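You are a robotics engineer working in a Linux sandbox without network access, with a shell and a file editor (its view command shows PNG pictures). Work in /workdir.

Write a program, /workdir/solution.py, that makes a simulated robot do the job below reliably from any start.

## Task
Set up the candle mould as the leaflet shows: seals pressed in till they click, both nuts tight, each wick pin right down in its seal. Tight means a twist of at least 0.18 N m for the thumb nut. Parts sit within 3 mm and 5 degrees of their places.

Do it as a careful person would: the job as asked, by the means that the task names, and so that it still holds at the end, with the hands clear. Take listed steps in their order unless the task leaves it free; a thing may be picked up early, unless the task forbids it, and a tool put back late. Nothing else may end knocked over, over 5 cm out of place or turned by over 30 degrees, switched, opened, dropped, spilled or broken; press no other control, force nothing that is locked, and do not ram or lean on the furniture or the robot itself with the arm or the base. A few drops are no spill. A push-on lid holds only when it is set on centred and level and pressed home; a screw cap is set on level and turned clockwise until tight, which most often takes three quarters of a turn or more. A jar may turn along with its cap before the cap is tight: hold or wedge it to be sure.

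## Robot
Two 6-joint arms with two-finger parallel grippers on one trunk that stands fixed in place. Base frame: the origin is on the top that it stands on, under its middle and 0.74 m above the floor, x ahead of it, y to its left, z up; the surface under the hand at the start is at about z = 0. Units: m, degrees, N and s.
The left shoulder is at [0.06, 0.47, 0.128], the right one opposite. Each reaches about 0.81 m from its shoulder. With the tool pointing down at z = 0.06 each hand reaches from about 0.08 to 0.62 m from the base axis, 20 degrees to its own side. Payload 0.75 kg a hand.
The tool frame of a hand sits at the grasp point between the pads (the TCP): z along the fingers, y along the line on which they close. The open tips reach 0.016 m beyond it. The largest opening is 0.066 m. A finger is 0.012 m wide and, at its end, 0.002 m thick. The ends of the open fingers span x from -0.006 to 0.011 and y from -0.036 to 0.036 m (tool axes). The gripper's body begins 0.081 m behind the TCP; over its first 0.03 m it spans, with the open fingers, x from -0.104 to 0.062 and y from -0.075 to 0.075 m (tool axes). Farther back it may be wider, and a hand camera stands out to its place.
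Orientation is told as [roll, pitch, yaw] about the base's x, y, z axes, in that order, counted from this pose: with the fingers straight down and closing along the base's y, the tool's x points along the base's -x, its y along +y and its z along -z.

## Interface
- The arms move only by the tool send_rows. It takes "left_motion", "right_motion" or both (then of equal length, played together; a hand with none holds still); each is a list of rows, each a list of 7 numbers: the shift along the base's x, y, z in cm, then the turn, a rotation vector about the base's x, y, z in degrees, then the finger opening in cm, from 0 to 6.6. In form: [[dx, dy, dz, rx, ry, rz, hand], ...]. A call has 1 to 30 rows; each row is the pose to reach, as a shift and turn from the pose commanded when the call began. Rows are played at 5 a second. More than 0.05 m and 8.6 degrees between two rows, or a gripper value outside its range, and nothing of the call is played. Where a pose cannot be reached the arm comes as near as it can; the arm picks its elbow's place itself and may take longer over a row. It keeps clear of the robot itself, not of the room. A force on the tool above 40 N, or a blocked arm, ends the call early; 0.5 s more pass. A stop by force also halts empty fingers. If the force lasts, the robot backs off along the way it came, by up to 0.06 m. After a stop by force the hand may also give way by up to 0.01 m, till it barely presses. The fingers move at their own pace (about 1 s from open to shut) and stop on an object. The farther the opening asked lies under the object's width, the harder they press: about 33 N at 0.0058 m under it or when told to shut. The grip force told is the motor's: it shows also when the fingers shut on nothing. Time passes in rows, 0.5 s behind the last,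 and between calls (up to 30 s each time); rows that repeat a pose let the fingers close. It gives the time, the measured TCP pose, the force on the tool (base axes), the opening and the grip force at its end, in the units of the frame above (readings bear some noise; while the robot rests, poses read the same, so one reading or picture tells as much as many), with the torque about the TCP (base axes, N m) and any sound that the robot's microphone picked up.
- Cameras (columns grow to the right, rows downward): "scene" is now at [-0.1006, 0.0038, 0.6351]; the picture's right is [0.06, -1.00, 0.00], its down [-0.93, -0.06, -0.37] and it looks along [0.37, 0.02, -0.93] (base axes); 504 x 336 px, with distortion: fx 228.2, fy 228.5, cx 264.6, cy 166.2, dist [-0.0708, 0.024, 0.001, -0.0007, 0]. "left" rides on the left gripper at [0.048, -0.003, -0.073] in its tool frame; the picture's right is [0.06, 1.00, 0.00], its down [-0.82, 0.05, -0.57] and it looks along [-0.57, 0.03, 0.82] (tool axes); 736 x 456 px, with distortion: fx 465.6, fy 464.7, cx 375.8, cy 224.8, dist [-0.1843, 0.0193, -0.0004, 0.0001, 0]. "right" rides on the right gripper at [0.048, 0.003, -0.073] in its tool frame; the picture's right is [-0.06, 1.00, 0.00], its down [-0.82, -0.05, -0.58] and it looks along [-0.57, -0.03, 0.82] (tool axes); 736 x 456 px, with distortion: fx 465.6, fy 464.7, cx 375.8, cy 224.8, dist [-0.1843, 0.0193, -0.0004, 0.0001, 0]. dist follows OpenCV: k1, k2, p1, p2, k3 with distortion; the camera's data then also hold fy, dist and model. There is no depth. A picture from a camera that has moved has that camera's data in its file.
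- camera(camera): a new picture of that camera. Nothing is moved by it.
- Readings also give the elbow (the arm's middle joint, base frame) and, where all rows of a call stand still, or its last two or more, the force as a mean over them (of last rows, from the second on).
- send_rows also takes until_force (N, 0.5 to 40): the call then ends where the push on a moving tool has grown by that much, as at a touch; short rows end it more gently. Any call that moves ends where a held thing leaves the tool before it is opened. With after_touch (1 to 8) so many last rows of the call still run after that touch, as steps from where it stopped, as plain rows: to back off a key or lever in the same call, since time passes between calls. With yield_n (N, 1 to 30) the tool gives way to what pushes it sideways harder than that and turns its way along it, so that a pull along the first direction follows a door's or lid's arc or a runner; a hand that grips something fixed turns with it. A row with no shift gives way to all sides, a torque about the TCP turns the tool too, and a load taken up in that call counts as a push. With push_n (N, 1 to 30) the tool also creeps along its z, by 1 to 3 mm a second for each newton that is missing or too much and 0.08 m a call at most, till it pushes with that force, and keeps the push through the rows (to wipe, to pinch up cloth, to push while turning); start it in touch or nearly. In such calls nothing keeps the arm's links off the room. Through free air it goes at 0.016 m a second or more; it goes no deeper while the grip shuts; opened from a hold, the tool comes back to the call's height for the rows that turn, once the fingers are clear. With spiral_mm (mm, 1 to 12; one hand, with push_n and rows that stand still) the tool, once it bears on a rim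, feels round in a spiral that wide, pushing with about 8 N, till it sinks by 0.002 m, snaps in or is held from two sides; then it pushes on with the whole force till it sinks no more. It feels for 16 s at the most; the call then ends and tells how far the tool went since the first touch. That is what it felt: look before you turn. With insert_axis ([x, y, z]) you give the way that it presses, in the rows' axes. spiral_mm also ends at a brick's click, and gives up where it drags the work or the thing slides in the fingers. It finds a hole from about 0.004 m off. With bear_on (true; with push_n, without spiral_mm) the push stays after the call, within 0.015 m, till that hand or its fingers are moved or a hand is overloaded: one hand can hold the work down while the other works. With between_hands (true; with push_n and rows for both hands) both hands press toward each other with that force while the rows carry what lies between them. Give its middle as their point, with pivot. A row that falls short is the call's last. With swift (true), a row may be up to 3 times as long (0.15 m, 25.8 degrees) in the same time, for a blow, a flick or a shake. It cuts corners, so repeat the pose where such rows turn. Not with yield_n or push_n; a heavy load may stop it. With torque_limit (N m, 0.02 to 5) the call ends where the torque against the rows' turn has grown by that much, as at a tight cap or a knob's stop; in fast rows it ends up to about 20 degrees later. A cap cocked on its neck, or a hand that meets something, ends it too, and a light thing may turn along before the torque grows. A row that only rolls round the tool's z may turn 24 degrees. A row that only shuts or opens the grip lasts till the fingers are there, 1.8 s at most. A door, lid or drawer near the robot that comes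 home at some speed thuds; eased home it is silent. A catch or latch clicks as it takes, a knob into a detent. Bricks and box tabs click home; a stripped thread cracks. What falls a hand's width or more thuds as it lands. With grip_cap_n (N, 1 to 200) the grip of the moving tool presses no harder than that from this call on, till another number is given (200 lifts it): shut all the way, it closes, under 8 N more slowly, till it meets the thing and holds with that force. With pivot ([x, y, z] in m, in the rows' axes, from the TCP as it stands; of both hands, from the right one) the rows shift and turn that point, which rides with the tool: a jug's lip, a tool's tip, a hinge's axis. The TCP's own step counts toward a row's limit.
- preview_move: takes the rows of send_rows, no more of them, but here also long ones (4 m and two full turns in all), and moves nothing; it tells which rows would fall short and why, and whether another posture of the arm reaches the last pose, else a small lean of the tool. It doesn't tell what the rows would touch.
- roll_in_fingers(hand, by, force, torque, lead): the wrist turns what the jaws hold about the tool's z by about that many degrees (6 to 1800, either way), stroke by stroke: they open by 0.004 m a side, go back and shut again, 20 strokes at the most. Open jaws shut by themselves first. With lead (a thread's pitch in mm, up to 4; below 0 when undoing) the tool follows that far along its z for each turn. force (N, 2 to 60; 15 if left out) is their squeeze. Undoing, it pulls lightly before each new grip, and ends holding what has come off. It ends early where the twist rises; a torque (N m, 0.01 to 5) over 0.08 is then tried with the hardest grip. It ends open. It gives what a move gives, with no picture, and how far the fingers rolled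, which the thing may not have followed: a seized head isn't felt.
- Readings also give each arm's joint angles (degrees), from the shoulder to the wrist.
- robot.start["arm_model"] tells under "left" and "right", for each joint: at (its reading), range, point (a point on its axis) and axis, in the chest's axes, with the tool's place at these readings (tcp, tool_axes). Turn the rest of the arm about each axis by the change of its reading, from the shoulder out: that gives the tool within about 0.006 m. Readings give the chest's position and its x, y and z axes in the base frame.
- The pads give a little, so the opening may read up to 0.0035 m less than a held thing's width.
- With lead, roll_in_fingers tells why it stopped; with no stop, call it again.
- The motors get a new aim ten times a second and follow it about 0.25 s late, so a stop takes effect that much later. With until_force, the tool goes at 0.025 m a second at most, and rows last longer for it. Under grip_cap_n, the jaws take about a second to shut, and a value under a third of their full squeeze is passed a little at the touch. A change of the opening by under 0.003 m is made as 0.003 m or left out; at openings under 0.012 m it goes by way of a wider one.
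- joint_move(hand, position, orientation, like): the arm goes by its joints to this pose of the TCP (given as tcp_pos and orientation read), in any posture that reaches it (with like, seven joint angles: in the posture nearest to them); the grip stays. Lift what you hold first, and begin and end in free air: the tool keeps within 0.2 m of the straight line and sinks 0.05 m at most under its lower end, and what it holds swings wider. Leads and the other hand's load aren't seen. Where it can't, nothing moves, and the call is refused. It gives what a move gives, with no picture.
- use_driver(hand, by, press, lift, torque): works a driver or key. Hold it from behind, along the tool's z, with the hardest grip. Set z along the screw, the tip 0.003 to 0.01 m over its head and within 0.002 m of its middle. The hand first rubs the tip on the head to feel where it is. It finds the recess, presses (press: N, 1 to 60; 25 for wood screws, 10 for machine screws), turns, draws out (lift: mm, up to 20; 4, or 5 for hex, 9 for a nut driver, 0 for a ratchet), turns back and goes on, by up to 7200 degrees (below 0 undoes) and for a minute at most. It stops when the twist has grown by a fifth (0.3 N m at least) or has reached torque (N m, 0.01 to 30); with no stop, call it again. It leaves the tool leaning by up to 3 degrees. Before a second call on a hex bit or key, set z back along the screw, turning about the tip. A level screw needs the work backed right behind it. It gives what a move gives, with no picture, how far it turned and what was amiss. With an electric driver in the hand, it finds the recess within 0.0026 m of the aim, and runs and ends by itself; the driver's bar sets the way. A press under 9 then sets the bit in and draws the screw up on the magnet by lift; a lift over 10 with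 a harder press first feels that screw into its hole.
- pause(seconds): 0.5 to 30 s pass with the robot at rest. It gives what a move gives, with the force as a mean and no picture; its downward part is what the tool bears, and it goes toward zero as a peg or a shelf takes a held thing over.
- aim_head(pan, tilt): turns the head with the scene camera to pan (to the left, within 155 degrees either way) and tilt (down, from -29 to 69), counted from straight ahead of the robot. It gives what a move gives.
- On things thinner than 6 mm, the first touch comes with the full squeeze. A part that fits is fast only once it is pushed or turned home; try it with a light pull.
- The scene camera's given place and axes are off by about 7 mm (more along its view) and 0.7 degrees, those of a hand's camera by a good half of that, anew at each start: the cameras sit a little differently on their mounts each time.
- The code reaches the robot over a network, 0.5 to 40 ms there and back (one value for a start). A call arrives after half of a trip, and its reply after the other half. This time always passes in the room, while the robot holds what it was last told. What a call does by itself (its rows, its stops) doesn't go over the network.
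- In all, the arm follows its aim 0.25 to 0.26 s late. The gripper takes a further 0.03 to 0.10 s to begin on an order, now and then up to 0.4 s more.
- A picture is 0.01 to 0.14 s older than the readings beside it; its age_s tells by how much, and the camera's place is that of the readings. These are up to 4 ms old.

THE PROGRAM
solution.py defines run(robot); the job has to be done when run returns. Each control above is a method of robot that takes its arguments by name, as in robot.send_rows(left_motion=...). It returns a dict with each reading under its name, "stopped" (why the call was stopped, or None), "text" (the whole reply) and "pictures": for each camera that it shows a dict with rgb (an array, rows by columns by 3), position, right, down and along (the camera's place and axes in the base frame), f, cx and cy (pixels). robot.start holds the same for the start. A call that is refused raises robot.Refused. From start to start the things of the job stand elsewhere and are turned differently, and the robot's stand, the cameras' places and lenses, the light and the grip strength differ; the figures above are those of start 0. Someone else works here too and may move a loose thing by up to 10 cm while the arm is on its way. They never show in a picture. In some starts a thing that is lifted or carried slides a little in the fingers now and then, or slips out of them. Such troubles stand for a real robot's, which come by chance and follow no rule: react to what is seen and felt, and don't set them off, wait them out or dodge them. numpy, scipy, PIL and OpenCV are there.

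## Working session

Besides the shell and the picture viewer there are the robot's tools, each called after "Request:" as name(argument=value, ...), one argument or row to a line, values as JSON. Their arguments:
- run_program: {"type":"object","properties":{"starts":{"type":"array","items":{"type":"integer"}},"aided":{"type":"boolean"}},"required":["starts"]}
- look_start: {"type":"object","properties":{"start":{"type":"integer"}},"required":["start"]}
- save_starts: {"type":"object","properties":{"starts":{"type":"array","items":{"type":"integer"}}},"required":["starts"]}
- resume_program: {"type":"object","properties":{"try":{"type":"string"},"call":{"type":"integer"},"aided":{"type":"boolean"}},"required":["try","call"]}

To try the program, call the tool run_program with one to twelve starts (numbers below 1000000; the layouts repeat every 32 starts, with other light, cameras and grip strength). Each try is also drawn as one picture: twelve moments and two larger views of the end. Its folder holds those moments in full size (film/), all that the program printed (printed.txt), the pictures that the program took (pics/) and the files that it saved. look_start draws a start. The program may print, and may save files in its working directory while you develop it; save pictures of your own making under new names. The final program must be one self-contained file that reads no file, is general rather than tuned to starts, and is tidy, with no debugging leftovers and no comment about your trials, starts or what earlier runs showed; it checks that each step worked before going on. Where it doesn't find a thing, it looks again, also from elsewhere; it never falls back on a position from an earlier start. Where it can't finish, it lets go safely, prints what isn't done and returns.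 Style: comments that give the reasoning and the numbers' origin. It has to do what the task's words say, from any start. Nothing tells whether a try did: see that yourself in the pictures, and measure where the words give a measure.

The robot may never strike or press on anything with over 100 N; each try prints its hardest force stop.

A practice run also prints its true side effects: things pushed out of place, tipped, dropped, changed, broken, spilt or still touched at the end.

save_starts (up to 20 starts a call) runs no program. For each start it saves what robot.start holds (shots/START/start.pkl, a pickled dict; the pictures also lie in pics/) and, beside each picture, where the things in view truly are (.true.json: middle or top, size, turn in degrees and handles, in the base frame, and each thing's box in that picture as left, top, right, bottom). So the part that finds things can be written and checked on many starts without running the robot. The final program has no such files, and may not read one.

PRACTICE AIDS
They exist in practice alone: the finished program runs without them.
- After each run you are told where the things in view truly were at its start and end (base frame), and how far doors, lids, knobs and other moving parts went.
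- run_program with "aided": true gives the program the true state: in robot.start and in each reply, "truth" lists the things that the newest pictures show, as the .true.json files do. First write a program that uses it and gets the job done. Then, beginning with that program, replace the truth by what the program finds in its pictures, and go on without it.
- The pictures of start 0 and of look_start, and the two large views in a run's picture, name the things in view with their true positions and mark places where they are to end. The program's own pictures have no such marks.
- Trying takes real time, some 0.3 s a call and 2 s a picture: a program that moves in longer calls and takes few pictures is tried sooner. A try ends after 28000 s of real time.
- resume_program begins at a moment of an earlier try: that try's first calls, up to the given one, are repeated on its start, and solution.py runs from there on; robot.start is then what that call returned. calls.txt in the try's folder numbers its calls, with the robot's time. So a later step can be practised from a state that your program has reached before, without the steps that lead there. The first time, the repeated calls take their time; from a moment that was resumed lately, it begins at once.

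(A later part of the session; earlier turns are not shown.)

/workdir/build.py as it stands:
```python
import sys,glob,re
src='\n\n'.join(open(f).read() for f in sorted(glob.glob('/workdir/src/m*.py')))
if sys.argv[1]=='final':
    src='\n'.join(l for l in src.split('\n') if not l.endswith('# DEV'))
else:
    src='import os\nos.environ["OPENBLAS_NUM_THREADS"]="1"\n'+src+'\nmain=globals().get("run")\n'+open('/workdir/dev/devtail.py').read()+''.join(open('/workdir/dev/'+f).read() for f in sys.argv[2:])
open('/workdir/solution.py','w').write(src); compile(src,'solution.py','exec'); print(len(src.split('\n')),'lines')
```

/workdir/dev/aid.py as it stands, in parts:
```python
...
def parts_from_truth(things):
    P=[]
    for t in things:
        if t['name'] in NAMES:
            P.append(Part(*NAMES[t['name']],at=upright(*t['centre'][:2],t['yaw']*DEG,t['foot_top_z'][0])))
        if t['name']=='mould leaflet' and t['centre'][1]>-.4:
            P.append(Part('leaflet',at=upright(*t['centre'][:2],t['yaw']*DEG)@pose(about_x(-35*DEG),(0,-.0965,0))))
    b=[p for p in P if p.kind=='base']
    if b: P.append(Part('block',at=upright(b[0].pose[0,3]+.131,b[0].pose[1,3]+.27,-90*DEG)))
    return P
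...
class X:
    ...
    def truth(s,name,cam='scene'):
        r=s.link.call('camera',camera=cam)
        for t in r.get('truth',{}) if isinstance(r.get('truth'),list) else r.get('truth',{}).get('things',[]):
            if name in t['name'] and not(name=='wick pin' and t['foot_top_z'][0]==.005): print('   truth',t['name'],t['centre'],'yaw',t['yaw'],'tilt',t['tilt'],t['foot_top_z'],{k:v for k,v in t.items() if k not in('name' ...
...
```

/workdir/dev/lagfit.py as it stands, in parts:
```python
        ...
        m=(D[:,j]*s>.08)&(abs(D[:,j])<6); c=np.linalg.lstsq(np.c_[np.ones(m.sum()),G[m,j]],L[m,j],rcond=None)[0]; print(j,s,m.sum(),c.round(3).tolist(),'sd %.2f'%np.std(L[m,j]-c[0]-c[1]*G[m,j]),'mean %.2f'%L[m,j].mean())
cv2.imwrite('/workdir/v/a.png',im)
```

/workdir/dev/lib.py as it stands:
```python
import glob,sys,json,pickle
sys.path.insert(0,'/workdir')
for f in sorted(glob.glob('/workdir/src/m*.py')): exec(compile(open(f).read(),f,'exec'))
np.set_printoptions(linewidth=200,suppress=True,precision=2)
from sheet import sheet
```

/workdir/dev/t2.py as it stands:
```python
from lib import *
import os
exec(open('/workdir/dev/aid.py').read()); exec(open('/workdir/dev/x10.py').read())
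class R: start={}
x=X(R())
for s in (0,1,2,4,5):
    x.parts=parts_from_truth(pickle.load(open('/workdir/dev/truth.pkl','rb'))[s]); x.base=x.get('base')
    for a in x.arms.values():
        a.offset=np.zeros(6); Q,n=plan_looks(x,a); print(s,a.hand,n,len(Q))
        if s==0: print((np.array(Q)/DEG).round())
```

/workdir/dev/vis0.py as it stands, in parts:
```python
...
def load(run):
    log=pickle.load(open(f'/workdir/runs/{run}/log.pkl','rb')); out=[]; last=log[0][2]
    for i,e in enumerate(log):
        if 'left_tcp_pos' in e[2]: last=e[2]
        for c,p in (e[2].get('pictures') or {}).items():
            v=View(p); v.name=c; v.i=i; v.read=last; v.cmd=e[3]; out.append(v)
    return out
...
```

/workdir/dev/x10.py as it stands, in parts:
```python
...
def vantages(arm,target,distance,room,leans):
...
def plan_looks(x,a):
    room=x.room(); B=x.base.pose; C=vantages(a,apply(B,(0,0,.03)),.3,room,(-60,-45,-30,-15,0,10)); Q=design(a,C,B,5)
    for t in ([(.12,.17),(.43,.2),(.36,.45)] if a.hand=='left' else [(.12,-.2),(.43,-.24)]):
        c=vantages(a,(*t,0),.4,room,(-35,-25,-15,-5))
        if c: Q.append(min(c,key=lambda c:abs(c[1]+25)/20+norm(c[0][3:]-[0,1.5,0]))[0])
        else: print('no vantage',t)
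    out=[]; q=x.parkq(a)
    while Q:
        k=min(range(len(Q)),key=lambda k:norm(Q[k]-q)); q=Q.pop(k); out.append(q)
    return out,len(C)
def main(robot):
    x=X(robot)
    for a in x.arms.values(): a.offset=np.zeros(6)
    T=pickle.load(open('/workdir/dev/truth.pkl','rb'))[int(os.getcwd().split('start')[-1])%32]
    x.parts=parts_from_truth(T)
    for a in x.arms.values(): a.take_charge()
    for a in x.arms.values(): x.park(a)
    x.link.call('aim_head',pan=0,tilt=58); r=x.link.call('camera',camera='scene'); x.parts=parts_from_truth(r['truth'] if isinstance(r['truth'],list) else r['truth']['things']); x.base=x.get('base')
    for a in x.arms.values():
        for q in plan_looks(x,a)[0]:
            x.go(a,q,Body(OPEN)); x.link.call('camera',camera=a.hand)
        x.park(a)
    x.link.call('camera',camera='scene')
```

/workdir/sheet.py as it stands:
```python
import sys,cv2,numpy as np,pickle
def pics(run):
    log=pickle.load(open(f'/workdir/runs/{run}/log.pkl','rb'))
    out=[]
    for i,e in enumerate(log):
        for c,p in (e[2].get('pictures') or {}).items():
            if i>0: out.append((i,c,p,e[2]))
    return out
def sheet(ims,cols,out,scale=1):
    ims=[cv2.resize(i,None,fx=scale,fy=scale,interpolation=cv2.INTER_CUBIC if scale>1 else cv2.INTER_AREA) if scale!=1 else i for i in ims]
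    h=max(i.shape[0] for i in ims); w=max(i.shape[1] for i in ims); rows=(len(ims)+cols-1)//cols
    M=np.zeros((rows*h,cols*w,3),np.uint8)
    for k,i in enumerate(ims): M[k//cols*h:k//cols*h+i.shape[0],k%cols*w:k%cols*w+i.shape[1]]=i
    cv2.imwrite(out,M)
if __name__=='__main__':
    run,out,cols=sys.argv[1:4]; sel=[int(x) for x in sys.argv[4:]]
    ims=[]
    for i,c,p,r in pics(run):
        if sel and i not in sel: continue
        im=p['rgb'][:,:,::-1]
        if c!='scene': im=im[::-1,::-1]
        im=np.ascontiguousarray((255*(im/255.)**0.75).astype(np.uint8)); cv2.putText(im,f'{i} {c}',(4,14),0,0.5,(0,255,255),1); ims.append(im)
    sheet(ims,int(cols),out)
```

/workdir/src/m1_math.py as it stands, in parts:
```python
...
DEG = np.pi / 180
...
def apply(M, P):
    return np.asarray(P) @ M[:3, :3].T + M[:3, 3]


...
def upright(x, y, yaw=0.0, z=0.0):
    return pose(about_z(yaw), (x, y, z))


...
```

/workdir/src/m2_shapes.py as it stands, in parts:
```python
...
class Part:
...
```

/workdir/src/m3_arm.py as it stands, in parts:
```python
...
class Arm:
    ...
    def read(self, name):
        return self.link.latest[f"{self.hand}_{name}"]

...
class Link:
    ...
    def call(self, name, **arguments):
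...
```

```bash
cd /workdir && python3 - <<'E'
import pickle,collections
T=pickle.load(open('dev/truth.pkl','rb'))
for s in (0,5,7):
    print([(t['name'],t['centre']) for t in T[s] if not any(k in t['name'] for k in('seal','tube','pin','nut'))])
E
cat shots/0/pics/*scene*.true.json | head -c 600; sed -i 's/(0,1,2,4,5)/(1,2,4,6,8)/' dev/t2.py; cd dev; time python3 t2.py
```

```text
[('pouring pan', [0.03, -0.262, 0.011]), ('wick bridge', [0.176, -0.35, 0.008]), ('amber pane', [0.285, -0.56, 0.044]), ('amber pane', [0.285, -0.608, 0.044]), ('mould leaflet', [0.484, -0.054, 0.133])]
[('pouring pan', [0.161, 0.027, 0.011]), ('wick bridge', [0.283, -0.297, 0.008]), ('grooved post', [0.255, -0.561, 0.055]), ('grooved post', [0.255, -0.607, 0.055]), ('amber pane', [0.385, -0.56, 0.044])]
[('pouring pan', [0.234, -0.18, 0.011]), ('wick bridge', [0.336, -0.195, 0.008]), ('grooved post', [0.255, -0.461, 0.055]), ('grooved post', [0.255, -0.507, 0.055]), ('grooved post', [0.255, -0.553, 0.055])]
{"time_s": 0.0, "things": [{"name": "small mould tube", "centre": [0.332, 0.099, 0.038], "size": [0.032, 0.032, 0.075], "yaw": -56.0, "tilt": 0, "foot_top_z": [0.0, 0.075], "box": [239, 95, 251, 118]}, {"name": "medium mould tube", "centre": [0.269, 0.177, 0.038], "size": [0.04, 0.04, 0.075], "yaw": 49.0, "tilt": 0, "foot_top_z": [0.0, 0.075], "box": [208, 109, 226, 134]}, {"name": "large mould tube", "centre": [0.505, 0.273, 0.038], "size": [0.048, 0.048, 0.075], "yaw": 147.0, "tilt": 0, "foot_top_z": [0.0, 0.075], "box": [191, 50, 210, 76]}, {"name": "pouring pan", "centre": [0.03, -0.262, 01 left 13 8
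1 right 20 7
2 left 18 8
2 right 15 7
4 left 13 8
4 right 20 7
6 left 13 8
6 right 20 7
8 left 13 8
8 right 20 7
real	0m2.106s
user	0m1.831s
sys	0m0.090s
```

```bash
cd /workdir && python3 - <<'E'
s=open('dev/aid.py').read()
s=s.replace("""    b=[p for p in P if p.kind=='base']
""","""    pins=[t['centre'] for t in things if t['name']=='wick pin' and t['foot_top_z'][0]==.005]
    if len(pins)==3 and not any(p.kind=='base' for p in P):
        c=np.mean(pins,0); P.append(Part('base',at=upright(round((c[0]-.131-.005)/.05)*.05+.005,round((c[1]-.27-.02)/.05)*.05+.02,-90*DEG)))
    b=[p for p in P if p.kind=='base']
""")
open('dev/aid.py','w').write(s)
s=open('dev/x10.py').read()
s=s.replace("C=vantages(a,apply(B,(0,0,.03)),.3,room,(-60,-45,-30,-15,0,10))","C=[c for d in(.24,.3) for c in vantages(a,apply(B,(0,0,.03)),d,room,(-60,-45,-30,-15,0,10,20))]").replace("<.185","<.16")
s=s.replace("""r=x.link.call('camera',camera='scene'); x.parts=parts_from_truth(r['truth'] if isinstance(r['truth'],list) else r['truth']['things']); x.base""","x.link.call('camera',camera='scene'); x.base")
open('dev/x10.py','w').write(s)
E
sed -i 's/(1,2,4,6,8)/(0,1,2,4,5,7,9,25)/' dev/t2.py; cd dev; time python3 t2.py;  cd ..; python3 build.py dev aid.py x10.py
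```

```text
0 left 17 8
[[  -8.  -26.  102.   -1.  109.   -8.]
 [ -36.    3.   72.    0.  109.    4.]
 [ -69.   16.   68.    0.   96.   31.]
 [ -65.   28.   50.    0.  102.   75.]
 [ -58.   -4.  105.  -15.   65.   47.]
 [ -63.   -7.   85.  -26.  104.  -89.]
 [ -49.   25.   65.  -45.   91.  -89.]
 [ -57.   -2.  103.  -39.   50. -119.]]
0 right 36 7
[[  31.   -1.   78.   -1.  108.   -9.]
 [  66.  -20.  121.    6.   60.  -16.]
 [  31.    3.  110.   62.   78.   70.]
 [  60.  -12.   90.   26.  106.   86.]
 [  69.   23.   55.   15.  101.   92.]
 [  63.  -20.  121.   20.   37.  152.]
 [  46.   30.   57.   19.  101. -112.]]
1 left 20 8
1 right 43 7
2 left 34 8
2 right 24 7
4 left 20 8
4 right 42 7
5 left 20 8
5 right 43 7
7 left 61 8
7 right 12 7
9 left 34 8
9 right 24 7
25 left 61 8
25 right 12 7
836 lines
real	0m3.668s
user	0m3.240s
sys	0m0.129s
```

Request:
run_program(
  starts=[0,1,4,7,8,12,14,20,25,30],
  aided=true,
)

```text
start 0: the program ran to its end; ended at 68 s after 43 calls; force stops 0; side effects: none; picture: runs/020_start0/film.png
truly, at the start (base frame, m): small mould tube middle [0.332, 0.099, 0.038], turned -56.0 degrees; medium mould tube middle [0.269, 0.177, 0.038], turned 49.0 degrees; large mould tube middle [0.505, 0.273, 0.038], turned 147.0 degrees; pouring pan middle [0.03, -0.262, 0.011], turned -29.0 degrees; wick bridge middle [0.176, -0.35, 0.008], turned -90.0 degrees; wick pin middle [0.336, 0.284, 0.072], turned -90.0 degrees; wick pin middle [0.336, 0.24, 0.072], turned -90.0 degrees; wick pin middle [0.336, 0.194, 0.072], turned -90.0 degrees; small seal middle [0.06, 0.167, 0.014], turned 89.0 degrees; medium seal middle [-0.003, 0.341, 0.014], turned -164.0 degrees; large seal middle [0.156, 0.136, 0.014], turned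 -25.0 degrees; thumb nut middle [0.299, -0.17, 0.008], turned 157.0 degrees; thumb nut middle [0.275, -0.352, 0.008], turned 80.0 degrees; amber pane middle [0.285, -0.56, 0.044], turned 0.0 degrees; amber pane middle [0.285, -0.608, 0.044], turned 0.0 degrees; mould leaflet middle [0.484, -0.054, 0.133], turned -95.0 degrees
truly, at the end (base frame, m): small mould tube middle [0.332, 0.099, 0.038], turned -56.0 degrees; medium mould tube middle [0.269, 0.177, 0.038], turned 49.0 degrees; large mould tube middle [0.505, 0.273, 0.038], turned 147.0 degrees; pouring pan middle [0.03, -0.262, 0.011], turned -29.0 degrees; wick bridge middle [0.176, -0.35, 0.008], turned -90.0 degrees; wick pin middle [0.336, 0.284, 0.072], turned -90.0 degrees; wick pin middle [0.336, 0.24, 0.072], turned -90.0 degrees; wick pin middle [0.336, 0.194, 0.072], turned -90.0 degrees; small seal middle [0.06, 0.167, 0.014], turned 89.0 degrees; medium seal middle [-0.003, 0.341, 0.014], turned -164.0 degrees; large seal middle [0.156, 0.136, 0.014], turned -25.0 degrees; thumb nut middle [0.299, -0.17, 0.008], turned 157.0 degrees; thumb nut middle [0.275, -0.352, 0.008], turned 80.0 degrees; amber pane middle [0.285, -0.56, 0.044], turned 0.0 degrees; amber pane middle [0.285, -0.608, 0.044], turned 0.0 degrees; grooved post middle [0.155, -0.561, 0.055], turned 90.0 degrees
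real 107 cpu 4 calls 44

start 1: the program ran to its end; ended at 65 s after 41 calls; force stops 0; side effects: none; picture: runs/020_start1/film.png
truly, at the start (base frame, m): small mould tube middle [0.199, -0.081, 0.038], turned -69.0 degrees; medium mould tube middle [0.421, 0.368, 0.038], turned 117.0 degrees; large mould tube middle [0.246, 0.378, 0.038], turned 168.0 degrees; pouring pan middle [0.094, -0.236, 0.011], turned 21.0 degrees; wick bridge middle [0.3, -0.361, 0.008], turned -104.0 degrees; wick pin middle [0.436, 0.285, 0.072], turned -90.0 degrees; wick pin middle [0.436, 0.24, 0.072], turned -90.0 degrees; wick pin middle [0.436, 0.195, 0.072], turned -90.0 degrees; small seal middle [0.151, 0.151, 0.014], turned 31.0 degrees; medium seal middle [0.256, 0.213, 0.014], turned -136.0 degrees; large seal middle [0.465, 0.077, 0.014], turned 20.0 degrees; thumb nut middle [0.415, -0.085, 0.008], turned 163.0 degrees; thumb nut middle [0.498, -0.328, 0.008], turned 39.0 degrees; mould base middle [0.305, -0.03, 0.076], turned -90.0 degrees; mould leaflet middle [0.619, -0.033, 0.133], turned -91.0 degrees; grooved post middle [0.255, -0.561, 0.055], turned 90.0 degrees
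truly, at the end (base frame, m): small mould tube middle [0.199, -0.081, 0.038], turned -69.0 degrees; medium mould tube middle [0.421, 0.368, 0.038], turned 117.0 degrees; large mould tube middle [0.246, 0.378, 0.038], turned 168.0 degrees; pouring pan middle [0.094, -0.236, 0.011], turned 21.0 degrees; wick bridge middle [0.3, -0.361, 0.008], turned -104.0 degrees; wick pin middle [0.436, 0.285, 0.072], turned -90.0 degrees; wick pin middle [0.436, 0.24, 0.072], turned -90.0 degrees; wick pin middle [0.436, 0.195, 0.072], turned -90.0 degrees; small seal middle [0.151, 0.151, 0.014], turned 31.0 degrees; medium seal middle [0.256, 0.213, 0.014], turned -136.0 degrees; large seal middle [0.465, 0.077, 0.014], turned 20.0 degrees; thumb nut middle [0.415, -0.085, 0.008], turned 163.0 degrees; thumb nut middle [0.498, -0.328, 0.008], turned 39.0 degrees; grooved post middle [0.255, -0.561, 0.055], turned 90.0 degrees; amber pane middle [0.385, -0.56, 0.044], turned 0.0 degrees; grooved post middle [0.255, -0.607, 0.055], turned 90.0 degrees
real 88 cpu 4 calls 42

start 4: the program ran to its end; ended at 65 s after 41 calls; force stops 0; side effects: none; picture: runs/020_start4/film.png
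truly, at the start (base frame, m): small mould tube middle [0.504, 0.279, 0.038], turned -111.0 degrees; medium mould tube middle [0.265, 0.148, 0.038], turned 65.0 degrees; large mould tube middle [0.317, 0.404, 0.038], turned -49.0 degrees; pouring pan middle [0.262, -0.337, 0.011], turned -86.0 degrees; wick bridge middle [0.345, -0.31, 0.008], turned -90.0 degrees; wick pin middle [0.436, 0.284, 0.072], turned -90.0 degrees; wick pin middle [0.436, 0.24, 0.072], turned -90.0 degrees; wick pin middle [0.436, 0.194, 0.072], turned -90.0 degrees; small seal middle [0.251, 0.233, 0.014], turned 141.0 degrees; medium seal middle [0.064, 0.255, 0.014], turned 152.0 degrees; large seal middle [0.189, 0.057, 0.014], turned -119.0 degrees; thumb nut middle [0.283, -0.186, 0.008], turned 28.0 degrees; thumb nut middle [0.394, -0.404, 0.008], turned 20.0 degrees; mould base middle [0.305, -0.03, 0.076], turned -90.0 degrees; mould leaflet middle [0.525, -0.053, 0.133], turned -88.0 degrees
truly, at the end (base frame, m): small mould tube middle [0.504, 0.279, 0.038], turned -111.0 degrees; medium mould tube middle [0.265, 0.148, 0.038], turned 65.0 degrees; large mould tube middle [0.317, 0.404, 0.038], turned -49.0 degrees; pouring pan middle [0.262, -0.337, 0.011], turned -86.0 degrees; wick bridge middle [0.345, -0.31, 0.008], turned -90.0 degrees; wick pin middle [0.436, 0.284, 0.072], turned -90.0 degrees; wick pin middle [0.436, 0.24, 0.072], turned -90.0 degrees; wick pin middle [0.436, 0.194, 0.072], turned -90.0 degrees; small seal middle [0.251, 0.233, 0.014], turned 141.0 degrees; medium seal middle [0.064, 0.255, 0.014], turned 152.0 degrees; large seal middle [0.189, 0.057, 0.014], turned -119.0 degrees; thumb nut middle [0.283, -0.186, 0.008], turned 28.0 degrees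; thumb nut middle [0.394, -0.404, 0.008], turned 20.0 degrees; grooved post middle [0.255, -0.561, 0.055], turned 90.0 degrees; grooved post middle [0.255, -0.607, 0.055], turned 90.0 degrees; amber pane middle [0.385, -0.56, 0.044], turned 0.0 degrees
real 100 cpu 4 calls 42

start 7: the program ran to its end; ended at 62 s after 41 calls; force stops 0; side effects: none; picture: runs/020_start7/film.png
truly, at the start (base frame, m): small mould tube middle [0.506, 0.466, 0.038], turned 69.0 degrees; medium mould tube middle [0.429, 0.025, 0.038], turned 149.0 degrees; large mould tube middle [0.507, 0.36, 0.038], turned -22.0 degrees; pouring pan middle [0.234, -0.18, 0.011], turned 105.0 degrees; wick bridge middle [0.336, -0.195, 0.008], turned -94.0 degrees; wick pin middle [0.436, 0.384, 0.072], turned -90.0 degrees; wick pin middle [0.436, 0.34, 0.072], turned -90.0 degrees; wick pin middle [0.436, 0.294, 0.072], turned -90.0 degrees; small seal middle [0.341, 0.337, 0.014], turned 38.0 degrees; medium seal middle [0.282, 0.416, 0.014], turned -59.0 degrees; large seal middle [0.169, 0.082, 0.014], turned 7.0 degrees; thumb nut middle [0.442, -0.035, 0.008], turned -1.0 degrees; thumb nut middle [0.4, -0.102, 0.008], turned -12.0 degrees; grooved post middle [0.255, -0.461, 0.055], turned 90.0 degrees; grooved post middle [0.255, -0.507, 0.055], turned 90.0 degrees; grooved post middle [0.255, -0.553, 0.055], turned 90.0 degrees
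truly, at the end (base frame, m): small mould tube middle [0.506, 0.466, 0.038], turned 69.0 degrees; medium mould tube middle [0.429, 0.025, 0.038], turned 149.0 degrees; large mould tube middle [0.507, 0.36, 0.038], turned -22.0 degrees; pouring pan middle [0.234, -0.18, 0.011], turned 105.0 degrees; wick bridge middle [0.336, -0.195, 0.008], turned -94.0 degrees; wick pin middle [0.436, 0.384, 0.072], turned -90.0 degrees; wick pin middle [0.436, 0.34, 0.072], turned -90.0 degrees; wick pin middle [0.436, 0.294, 0.072], turned -90.0 degrees; small seal middle [0.341, 0.337, 0.014], turned 38.0 degrees; medium seal middle [0.282, 0.416, 0.014], turned -59.0 degrees; large seal middle [0.169, 0.082, 0.014], turned 7.0 degrees; thumb nut middle [0.442, -0.035, 0.008], turned -1.0 degrees; thumb nut middle [0.4, -0.102, 0.008], turned -12.0 degrees; grooved post middle [0.255, -0.461, 0.055], turned 90.0 degrees; grooved post middle [0.255, -0.507, 0.055], turned 90.0 degrees; grooved post middle [0.255, -0.553, 0.055], turned 90.0 degrees
real 97 cpu 4 calls 42

start 8: the program ran to its end; ended at 66 s after 41 calls; force stops 0; side effects: none; picture: runs/020_start8/film.png
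truly, at the start (base frame, m): small mould tube middle [0.478, -0.013, 0.038], turned -168.0 degrees; medium mould tube middle [0.274, 0.401, 0.038], turned 38.0 degrees; large mould tube middle [0.54, 0.3, 0.038], turned -135.0 degrees; pouring pan middle [0.084, -0.168, 0.011], turned -133.0 degrees; wick bridge middle [0.24, -0.321, 0.008], turned -90.0 degrees; wick pin middle [0.436, 0.285, 0.072], turned -90.0 degrees; wick pin middle [0.436, 0.24, 0.072], turned -90.0 degrees; wick pin middle [0.436, 0.195, 0.072], turned -90.0 degrees; small seal middle [0.269, 0.255, 0.014], turned 31.0 degrees; medium seal middle [0.342, 0.202, 0.014], turned 54.0 degrees; large seal middle [0.409, 0.095, 0.014], turned 46.0 degrees; thumb nut middle [0.422, -0.11, 0.008], turned -93.0 degrees; thumb nut middle [0.363, -0.215, 0.008], turned 51.0 degrees; mould base middle [0.305, -0.03, 0.076], turned -90.0 degrees; mould leaflet middle [0.628, -0.087, 0.133], turned -89.0 degrees
truly, at the end (base frame, m): small mould tube middle [0.478, -0.013, 0.038], turned -168.0 degrees; medium mould tube middle [0.274, 0.401, 0.038], turned 38.0 degrees; large mould tube middle [0.54, 0.3, 0.038], turned -135.0 degrees; pouring pan middle [0.084, -0.168, 0.011], turned -133.0 degrees; wick bridge middle [0.24, -0.321, 0.008], turned -90.0 degrees; wick pin middle [0.436, 0.285, 0.072], turned -90.0 degrees; wick pin middle [0.436, 0.24, 0.072], turned -90.0 degrees; wick pin middle [0.436, 0.195, 0.072], turned -90.0 degrees; small seal middle [0.269, 0.255, 0.014], turned 31.0 degrees; medium seal middle [0.342, 0.202, 0.014], turned 54.0 degrees; large seal middle [0.409, 0.095, 0.014], turned 46.0 degrees; thumb nut middle [0.422, -0.11, 0.008], turned -93.0 degrees; thumb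 nut middle [0.363, -0.215, 0.008], turned 51.0 degrees; grooved post middle [0.255, -0.561, 0.055], turned 90.0 degrees; grooved post middle [0.255, -0.607, 0.055], turned 90.0 degrees; amber pane middle [0.385, -0.56, 0.044], turned 0.0 degrees
real 82 cpu 3 calls 42

start 12: the program ran to its end; ended at 64 s after 41 calls; force stops 0; side effects: none; picture: runs/020_start12/film.png
truly, at the start (base frame, m): small mould tube middle [0.152, 0.257, 0.038], turned 94.0 degrees; medium mould tube middle [0.219, 0.308, 0.038], turned -25.0 degrees; large mould tube middle [0.539, 0.387, 0.038], turned 29.0 degrees; pouring pan middle [0.424, -0.014, 0.011], turned -81.0 degrees; wick bridge middle [0.386, -0.294, 0.008], turned -97.0 degrees; wick pin middle [0.436, 0.285, 0.072], turned -90.0 degrees; wick pin middle [0.436, 0.24, 0.072], turned -90.0 degrees; wick pin middle [0.436, 0.195, 0.072], turned -90.0 degrees; small seal middle [0.175, 0.171, 0.014], turned 71.0 degrees; medium seal middle [0.443, 0.378, 0.014], turned 157.0 degrees; large seal middle [0.356, 0.164, 0.014], turned -80.0 degrees; thumb nut middle [0.331, -0.224, 0.008], turned -95.0 degrees; thumb nut middle [0.537, -0.264, 0.008], turned -35.0 degrees; mould base middle [0.305, -0.03, 0.076], turned -90.0 degrees; mould leaflet middle [0.597, 0.044, 0.133], turned -86.0 degrees
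truly, at the end (base frame, m): small mould tube middle [0.152, 0.257, 0.038], turned 94.0 degrees; medium mould tube middle [0.219, 0.308, 0.038], turned -25.0 degrees; large mould tube middle [0.539, 0.387, 0.038], turned 29.0 degrees; pouring pan middle [0.424, -0.014, 0.011], turned -81.0 degrees; wick bridge middle [0.386, -0.294, 0.008], turned -97.0 degrees; wick pin middle [0.436, 0.285, 0.072], turned -90.0 degrees; wick pin middle [0.436, 0.24, 0.072], turned -90.0 degrees; wick pin middle [0.436, 0.195, 0.072], turned -90.0 degrees; small seal middle [0.175, 0.171, 0.014], turned 71.0 degrees; medium seal middle [0.443, 0.378, 0.014], turned 157.0 degrees; large seal middle [0.356, 0.164, 0.014], turned -80.0 degrees; thumb nut middle [0.331, -0.224, 0.008], turned -95.0 degrees; thumb nut middle [0.537, -0.264, 0.008], turned -35.0 degrees; grooved post middle [0.255, -0.561, 0.055], turned 90.0 degrees; grooved post middle [0.255, -0.607, 0.055], turned 90.0 degrees; amber pane middle [0.385, -0.56, 0.044], turned 0.0 degrees
real 87 cpu 4 calls 42

start 14: the program ran to its end; ended at 76 s after 43 calls; force stops 0; side effects: none; picture: runs/020_start14/film.png
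truly, at the start (base frame, m): small mould tube middle [0.204, -0.107, 0.038], turned 2.0 degrees; medium mould tube middle [0.267, 0.461, 0.038], turned -166.0 degrees; large mould tube middle [0.102, 0.169, 0.038], turned -142.0 degrees; pouring pan middle [0.248, -0.289, 0.011], turned -109.0 degrees; wick bridge middle [0.378, -0.166, 0.008], turned -89.0 degrees; wick pin middle [0.436, 0.334, 0.072], turned -90.0 degrees; wick pin middle [0.436, 0.29, 0.072], turned -90.0 degrees; wick pin middle [0.436, 0.244, 0.072], turned -90.0 degrees; small seal middle [0.263, 0.239, 0.014], turned -118.0 degrees; medium seal middle [0.345, 0.316, 0.014], turned -91.0 degrees; large seal middle [0.196, 0.104, 0.014], turned -77.0 degrees; thumb nut middle [0.403, 0.0, 0.008], turned 155.0 degrees; thumb nut middle [0.364, -0.336, 0.008], turned 34.0 degrees; mould base middle [0.305, 0.02, 0.076], turned -90.0 degrees; mould leaflet middle [0.589, 0.048, 0.133], turned -86.0 degrees; grooved post middle [0.255, -0.511, 0.055], turned 90.0 degrees
truly, at the end (base frame, m): small mould tube middle [0.204, -0.107, 0.038], turned 2.0 degrees; medium mould tube middle [0.267, 0.461, 0.038], turned -166.0 degrees; large mould tube middle [0.102, 0.169, 0.038], turned -142.0 degrees; pouring pan middle [0.248, -0.289, 0.011], turned -109.0 degrees; wick bridge middle [0.378, -0.166, 0.008], turned -89.0 degrees; wick pin middle [0.436, 0.334, 0.072], turned -90.0 degrees; wick pin middle [0.436, 0.29, 0.072], turned -90.0 degrees; wick pin middle [0.436, 0.244, 0.072], turned -90.0 degrees; small seal middle [0.263, 0.239, 0.014], turned -118.0 degrees; medium seal middle [0.345, 0.316, 0.014], turned -91.0 degrees; large seal middle [0.196, 0.104, 0.014], turned -77.0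 degrees; thumb nut middle [0.403, 0.0, 0.008], turned 155.0 degrees; thumb nut middle [0.364, -0.336, 0.008], turned 34.0 degrees; grooved post middle [0.255, -0.511, 0.055], turned 90.0 degrees; grooved post middle [0.255, -0.557, 0.055], turned 90.0 degrees; amber pane middle [0.385, -0.51, 0.044], turned 0.0 degrees
real 110 cpu 4 calls 44

start 20: the program ran to its end; ended at 64 s after 41 calls; force stops 0; side effects: none; picture: runs/020_start20/film.png
truly, at the start (base frame, m): small mould tube middle [0.18, -0.104, 0.038], turned 65.0 degrees; medium mould tube middle [0.517, 0.297, 0.038], turned -65.0 degrees; large mould tube middle [0.127, 0.263, 0.038], turned 81.0 degrees; pouring pan middle [0.174, -0.274, 0.011], turned 103.0 degrees; wick bridge middle [0.317, -0.297, 0.008], turned -66.0 degrees; wick pin middle [0.436, 0.285, 0.072], turned -90.0 degrees; wick pin middle [0.436, 0.24, 0.072], turned -90.0 degrees; wick pin middle [0.436, 0.195, 0.072], turned -90.0 degrees; small seal middle [0.35, 0.294, 0.014], turned -113.0 degrees; medium seal middle [0.239, 0.359, 0.014], turned -125.0 degrees; large seal middle [0.282, 0.197, 0.014], turned 105.0 degrees; thumb nut middle [0.397, -0.059, 0.008], turned -20.0 degrees; thumb nut middle [0.413, -0.317, 0.008], turned -3.0 degrees; mould base middle [0.305, -0.03, 0.076], turned -90.0 degrees; mould leaflet middle [0.587, -0.016, 0.133], turned -86.0 degrees; grooved post middle [0.255, -0.561, 0.055], turned 90.0 degrees
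truly, at the end (base frame, m): small mould tube middle [0.18, -0.104, 0.038], turned 65.0 degrees; medium mould tube middle [0.517, 0.297, 0.038], turned -65.0 degrees; large mould tube middle [0.127, 0.263, 0.038], turned 81.0 degrees; pouring pan middle [0.174, -0.274, 0.011], turned 103.0 degrees; wick bridge middle [0.317, -0.297, 0.008], turned -66.0 degrees; wick pin middle [0.436, 0.285, 0.072], turned -90.0 degrees; wick pin middle [0.436, 0.24, 0.072], turned -90.0 degrees; wick pin middle [0.436, 0.195, 0.072], turned -90.0 degrees; small seal middle [0.35, 0.294, 0.014], turned -113.0 degrees; medium seal middle [0.239, 0.359, 0.014], turned -125.0 degrees; large seal middle [0.282, 0.197, 0.014], turned 105.0 degrees; thumb nut middle [0.397, -0.059, 0.008], turned -20.0 degrees; thumb nut middle [0.413, -0.317, 0.008], turned -3.0 degrees; grooved post middle [0.255, -0.561, 0.055], turned 90.0 degrees; grooved post middle [0.255, -0.607, 0.055], turned 90.0 degrees; amber pane middle [0.385, -0.56, 0.044], turned 0.0 degrees
real 88 cpu 4 calls 42

start 25: the program ran to its end; ended at 62 s after 41 calls; force stops 0; side effects: none; picture: runs/020_start25/film.png
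truly, at the start (base frame, m): small mould tube middle [0.462, 0.096, 0.038], turned 153.0 degrees; medium mould tube middle [0.168, 0.233, 0.038], turned 96.0 degrees; large mould tube middle [0.232, 0.383, 0.038], turned 7.0 degrees; pouring pan middle [0.128, 0.047, 0.011], turned -104.0 degrees; wick bridge middle [0.293, -0.182, 0.008], turned -65.0 degrees; wick pin middle [0.436, 0.384, 0.072], turned -90.0 degrees; wick pin middle [0.436, 0.34, 0.072], turned -90.0 degrees; wick pin middle [0.436, 0.294, 0.072], turned -90.0 degrees; small seal middle [0.424, 0.219, 0.014], turned 161.0 degrees; medium seal middle [0.412, 0.492, 0.014], turned 84.0 degrees; large seal middle [0.251, 0.248, 0.014], turned -78.0 degrees; thumb nut middle [0.455, -0.033, 0.008], turned 102.0 degrees; thumb nut middle [0.438, -0.193, 0.008], turned -58.0 degrees; grooved post middle [0.255, -0.461, 0.055], turned 90.0 degrees; grooved post middle [0.255, -0.507, 0.055], turned 90.0 degrees; grooved post middle [0.255, -0.553, 0.055], turned 90.0 degrees
truly, at the end (base frame, m): small mould tube middle [0.462, 0.096, 0.038], turned 153.0 degrees; medium mould tube middle [0.168, 0.233, 0.038], turned 96.0 degrees; large mould tube middle [0.232, 0.383, 0.038], turned 7.0 degrees; pouring pan middle [0.128, 0.047, 0.011], turned -104.0 degrees; wick bridge middle [0.293, -0.182, 0.008], turned -65.0 degrees; wick pin middle [0.436, 0.384, 0.072], turned -90.0 degrees; wick pin middle [0.436, 0.34, 0.072], turned -90.0 degrees; wick pin middle [0.436, 0.294, 0.072], turned -90.0 degrees; small seal middle [0.424, 0.219, 0.014], turned 161.0 degrees; medium seal middle [0.412, 0.492, 0.014], turned 84.0 degrees; large seal middle [0.251, 0.248, 0.014], turned -78.0 degrees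; thumb nut middle [0.455, -0.033, 0.008], turned 102.0 degrees; thumb nut middle [0.438, -0.193, 0.008], turned -58.0 degrees; grooved post middle [0.255, -0.461, 0.055], turned 90.0 degrees; grooved post middle [0.255, -0.507, 0.055], turned 90.0 degrees; grooved post middle [0.255, -0.553, 0.055], turned 90.0 degrees
real 81 cpu 4 calls 42

start 30: the program ran to its end; ended at 65 s after 41 calls; force stops 0; side effects: none; picture: runs/020_start30/film.png
truly, at the start (base frame, m): small mould tube middle [0.384, 0.155, 0.038], turned 105.0 degrees; medium mould tube middle [0.406, 0.404, 0.038], turned -169.0 degrees; large mould tube middle [0.514, 0.299, 0.038], turned 34.0 degrees; pouring pan middle [0.113, -0.246, 0.011], turned -8.0 degrees; wick bridge middle [0.266, -0.352, 0.008], turned -87.0 degrees; wick pin middle [0.436, 0.285, 0.072], turned -90.0 degrees; wick pin middle [0.436, 0.24, 0.072], turned -90.0 degrees; wick pin middle [0.436, 0.195, 0.072], turned -90.0 degrees; small seal middle [0.232, 0.221, 0.014], turned 74.0 degrees; medium seal middle [0.253, 0.415, 0.014], turned -89.0 degrees; large seal middle [0.209, 0.122, 0.014], turned -163.0 degrees; thumb nut middle [0.326, -0.193, 0.008], turned -74.0 degrees; thumb nut middle [0.347, -0.299, 0.008], turned -50.0 degrees; mould base middle [0.305, -0.03, 0.076], turned -90.0 degrees; mould leaflet middle [0.581, 0.014, 0.133], turned -85.0 degrees
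truly, at the end (base frame, m): small mould tube middle [0.384, 0.155, 0.038], turned 105.0 degrees; medium mould tube middle [0.406, 0.404, 0.038], turned -169.0 degrees; large mould tube middle [0.514, 0.299, 0.038], turned 34.0 degrees; pouring pan middle [0.113, -0.246, 0.011], turned -8.0 degrees; wick bridge middle [0.266, -0.352, 0.008], turned -87.0 degrees; wick pin middle [0.436, 0.285, 0.072], turned -90.0 degrees; wick pin middle [0.436, 0.24, 0.072], turned -90.0 degrees; wick pin middle [0.436, 0.195, 0.072], turned -90.0 degrees; small seal middle [0.232, 0.221, 0.014], turned 74.0 degrees; medium seal middle [0.253, 0.415, 0.014], turned -89.0 degrees; large seal middle [0.209, 0.122, 0.014], turned -163.0 degrees; thumb nut middle [0.326, -0.193, 0.008], turned -74.0 degrees; thumb nut middle [0.347, -0.299, 0.008], turned -50.0 degrees; grooved post middle [0.255, -0.561, 0.055], turned 90.0 degrees; amber pane middle [0.385, -0.56, 0.044], turned 0.0 degrees; grooved post middle [0.255, -0.607, 0.055], turned 90.0 degrees
real 86 cpu 4 calls 42
```

```bash
cd /workdir && python3 - <<'E'
import sys; sys.path.insert(0,'/workdir')
from sheet import *
ims=[]
for i,c,p,_ in pics('020_start12'):
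      im=np.ascontiguousarray(p['rgb'][:,:,::-1]); cv2.putText(im,f'{i} {c}',(4,30),0,1,(0,255,255),2); ims.append(im)
sheet(ims[:16],4,'/workdir/v/a.png',.68)
for s in (0,1,4,7,8,12,14,20,25,30):
    o={}
    for i,c,p,_ in pics(f'020_start{s}'):
        im=cv2.GaussianBlur(p['rgb'].astype(np.float32),(0,0),1.5)[::3,::3].reshape(-1,3)+3; u=np.log(im[:,0]/im[:,1]); v=np.log(im[:,2]/im[:,1])
        m=(u>.1)&(u<.6)&(v<-.25)&(v>-.9)&(im[:,1]>50); o.setdefault(c,[]).append([np.median(u[m]),np.median(v[m]),np.median(im[m,1]),m.mean()])
    print(s,' | '.join('%s u %.2f±%.2f v %.2f±%.2f G %d..%d'%(c,np.mean(a,0)[0],np.std(a,0)[0],np.mean(a,0)[1],np.std(a,0)[1],np.min(a,0)[2],np.max(a,0)[2]) for c,a in o.items()))
E
```

```text
0 scene u 0.25±0.00 v -0.41±0.00 G 105..105 | left u 0.32±0.02 v -0.44±0.02 G 91..118 | right u 0.25±0.02 v -0.42±0.02 G 96..122
1 scene u 0.24±0.00 v -0.37±0.00 G 108..108 | left u 0.31±0.02 v -0.40±0.02 G 94..120 | right u 0.25±0.02 v -0.35±0.02 G 101..132
4 scene u 0.27±0.00 v -0.41±0.00 G 113..113 | left u 0.27±0.02 v -0.40±0.03 G 114..145 | right u 0.27±0.01 v -0.41±0.02 G 86..111
7 scene u 0.26±0.00 v -0.40±0.00 G 95..96 | left u 0.25±0.01 v -0.36±0.01 G 106..122 | right u 0.22±0.02 v -0.35±0.02 G 90..127
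8 scene u 0.26±0.00 v -0.38±0.00 G 104..104 | left u 0.24±0.02 v -0.39±0.02 G 95..135 | right u 0.26±0.01 v -0.38±0.01 G 103..120
12 scene u 0.37±0.00 v -0.44±0.00 G 103..103 | left u 0.27±0.01 v -0.41±0.02 G 99..125 | right u 0.19±0.01 v -0.36±0.02 G 98..130
14 scene u 0.26±0.00 v -0.38±0.00 G 116..116 | left u 0.29±0.01 v -0.37±0.02 G 100..124 | right u 0.20±0.01 v -0.33±0.02 G 100..127
20 scene u 0.26±0.00 v -0.39±0.00 G 106..107 | left u 0.24±0.02 v -0.38±0.02 G 93..129 | right u 0.26±0.01 v -0.39±0.02 G 92..115
25 scene u 0.24±0.00 v -0.42±0.00 G 88..88 | left u 0.27±0.01 v -0.40±0.01 G 99..117 | right u 0.25±0.02 v -0.40±0.02 G 87..109
30 scene u 0.27±0.00 v -0.40±0.00 G 109..109 | left u 0.29±0.02 v -0.44±0.02 G 104..137 | right u 0.25±0.01 v -0.39±0.01 G 105..142
```

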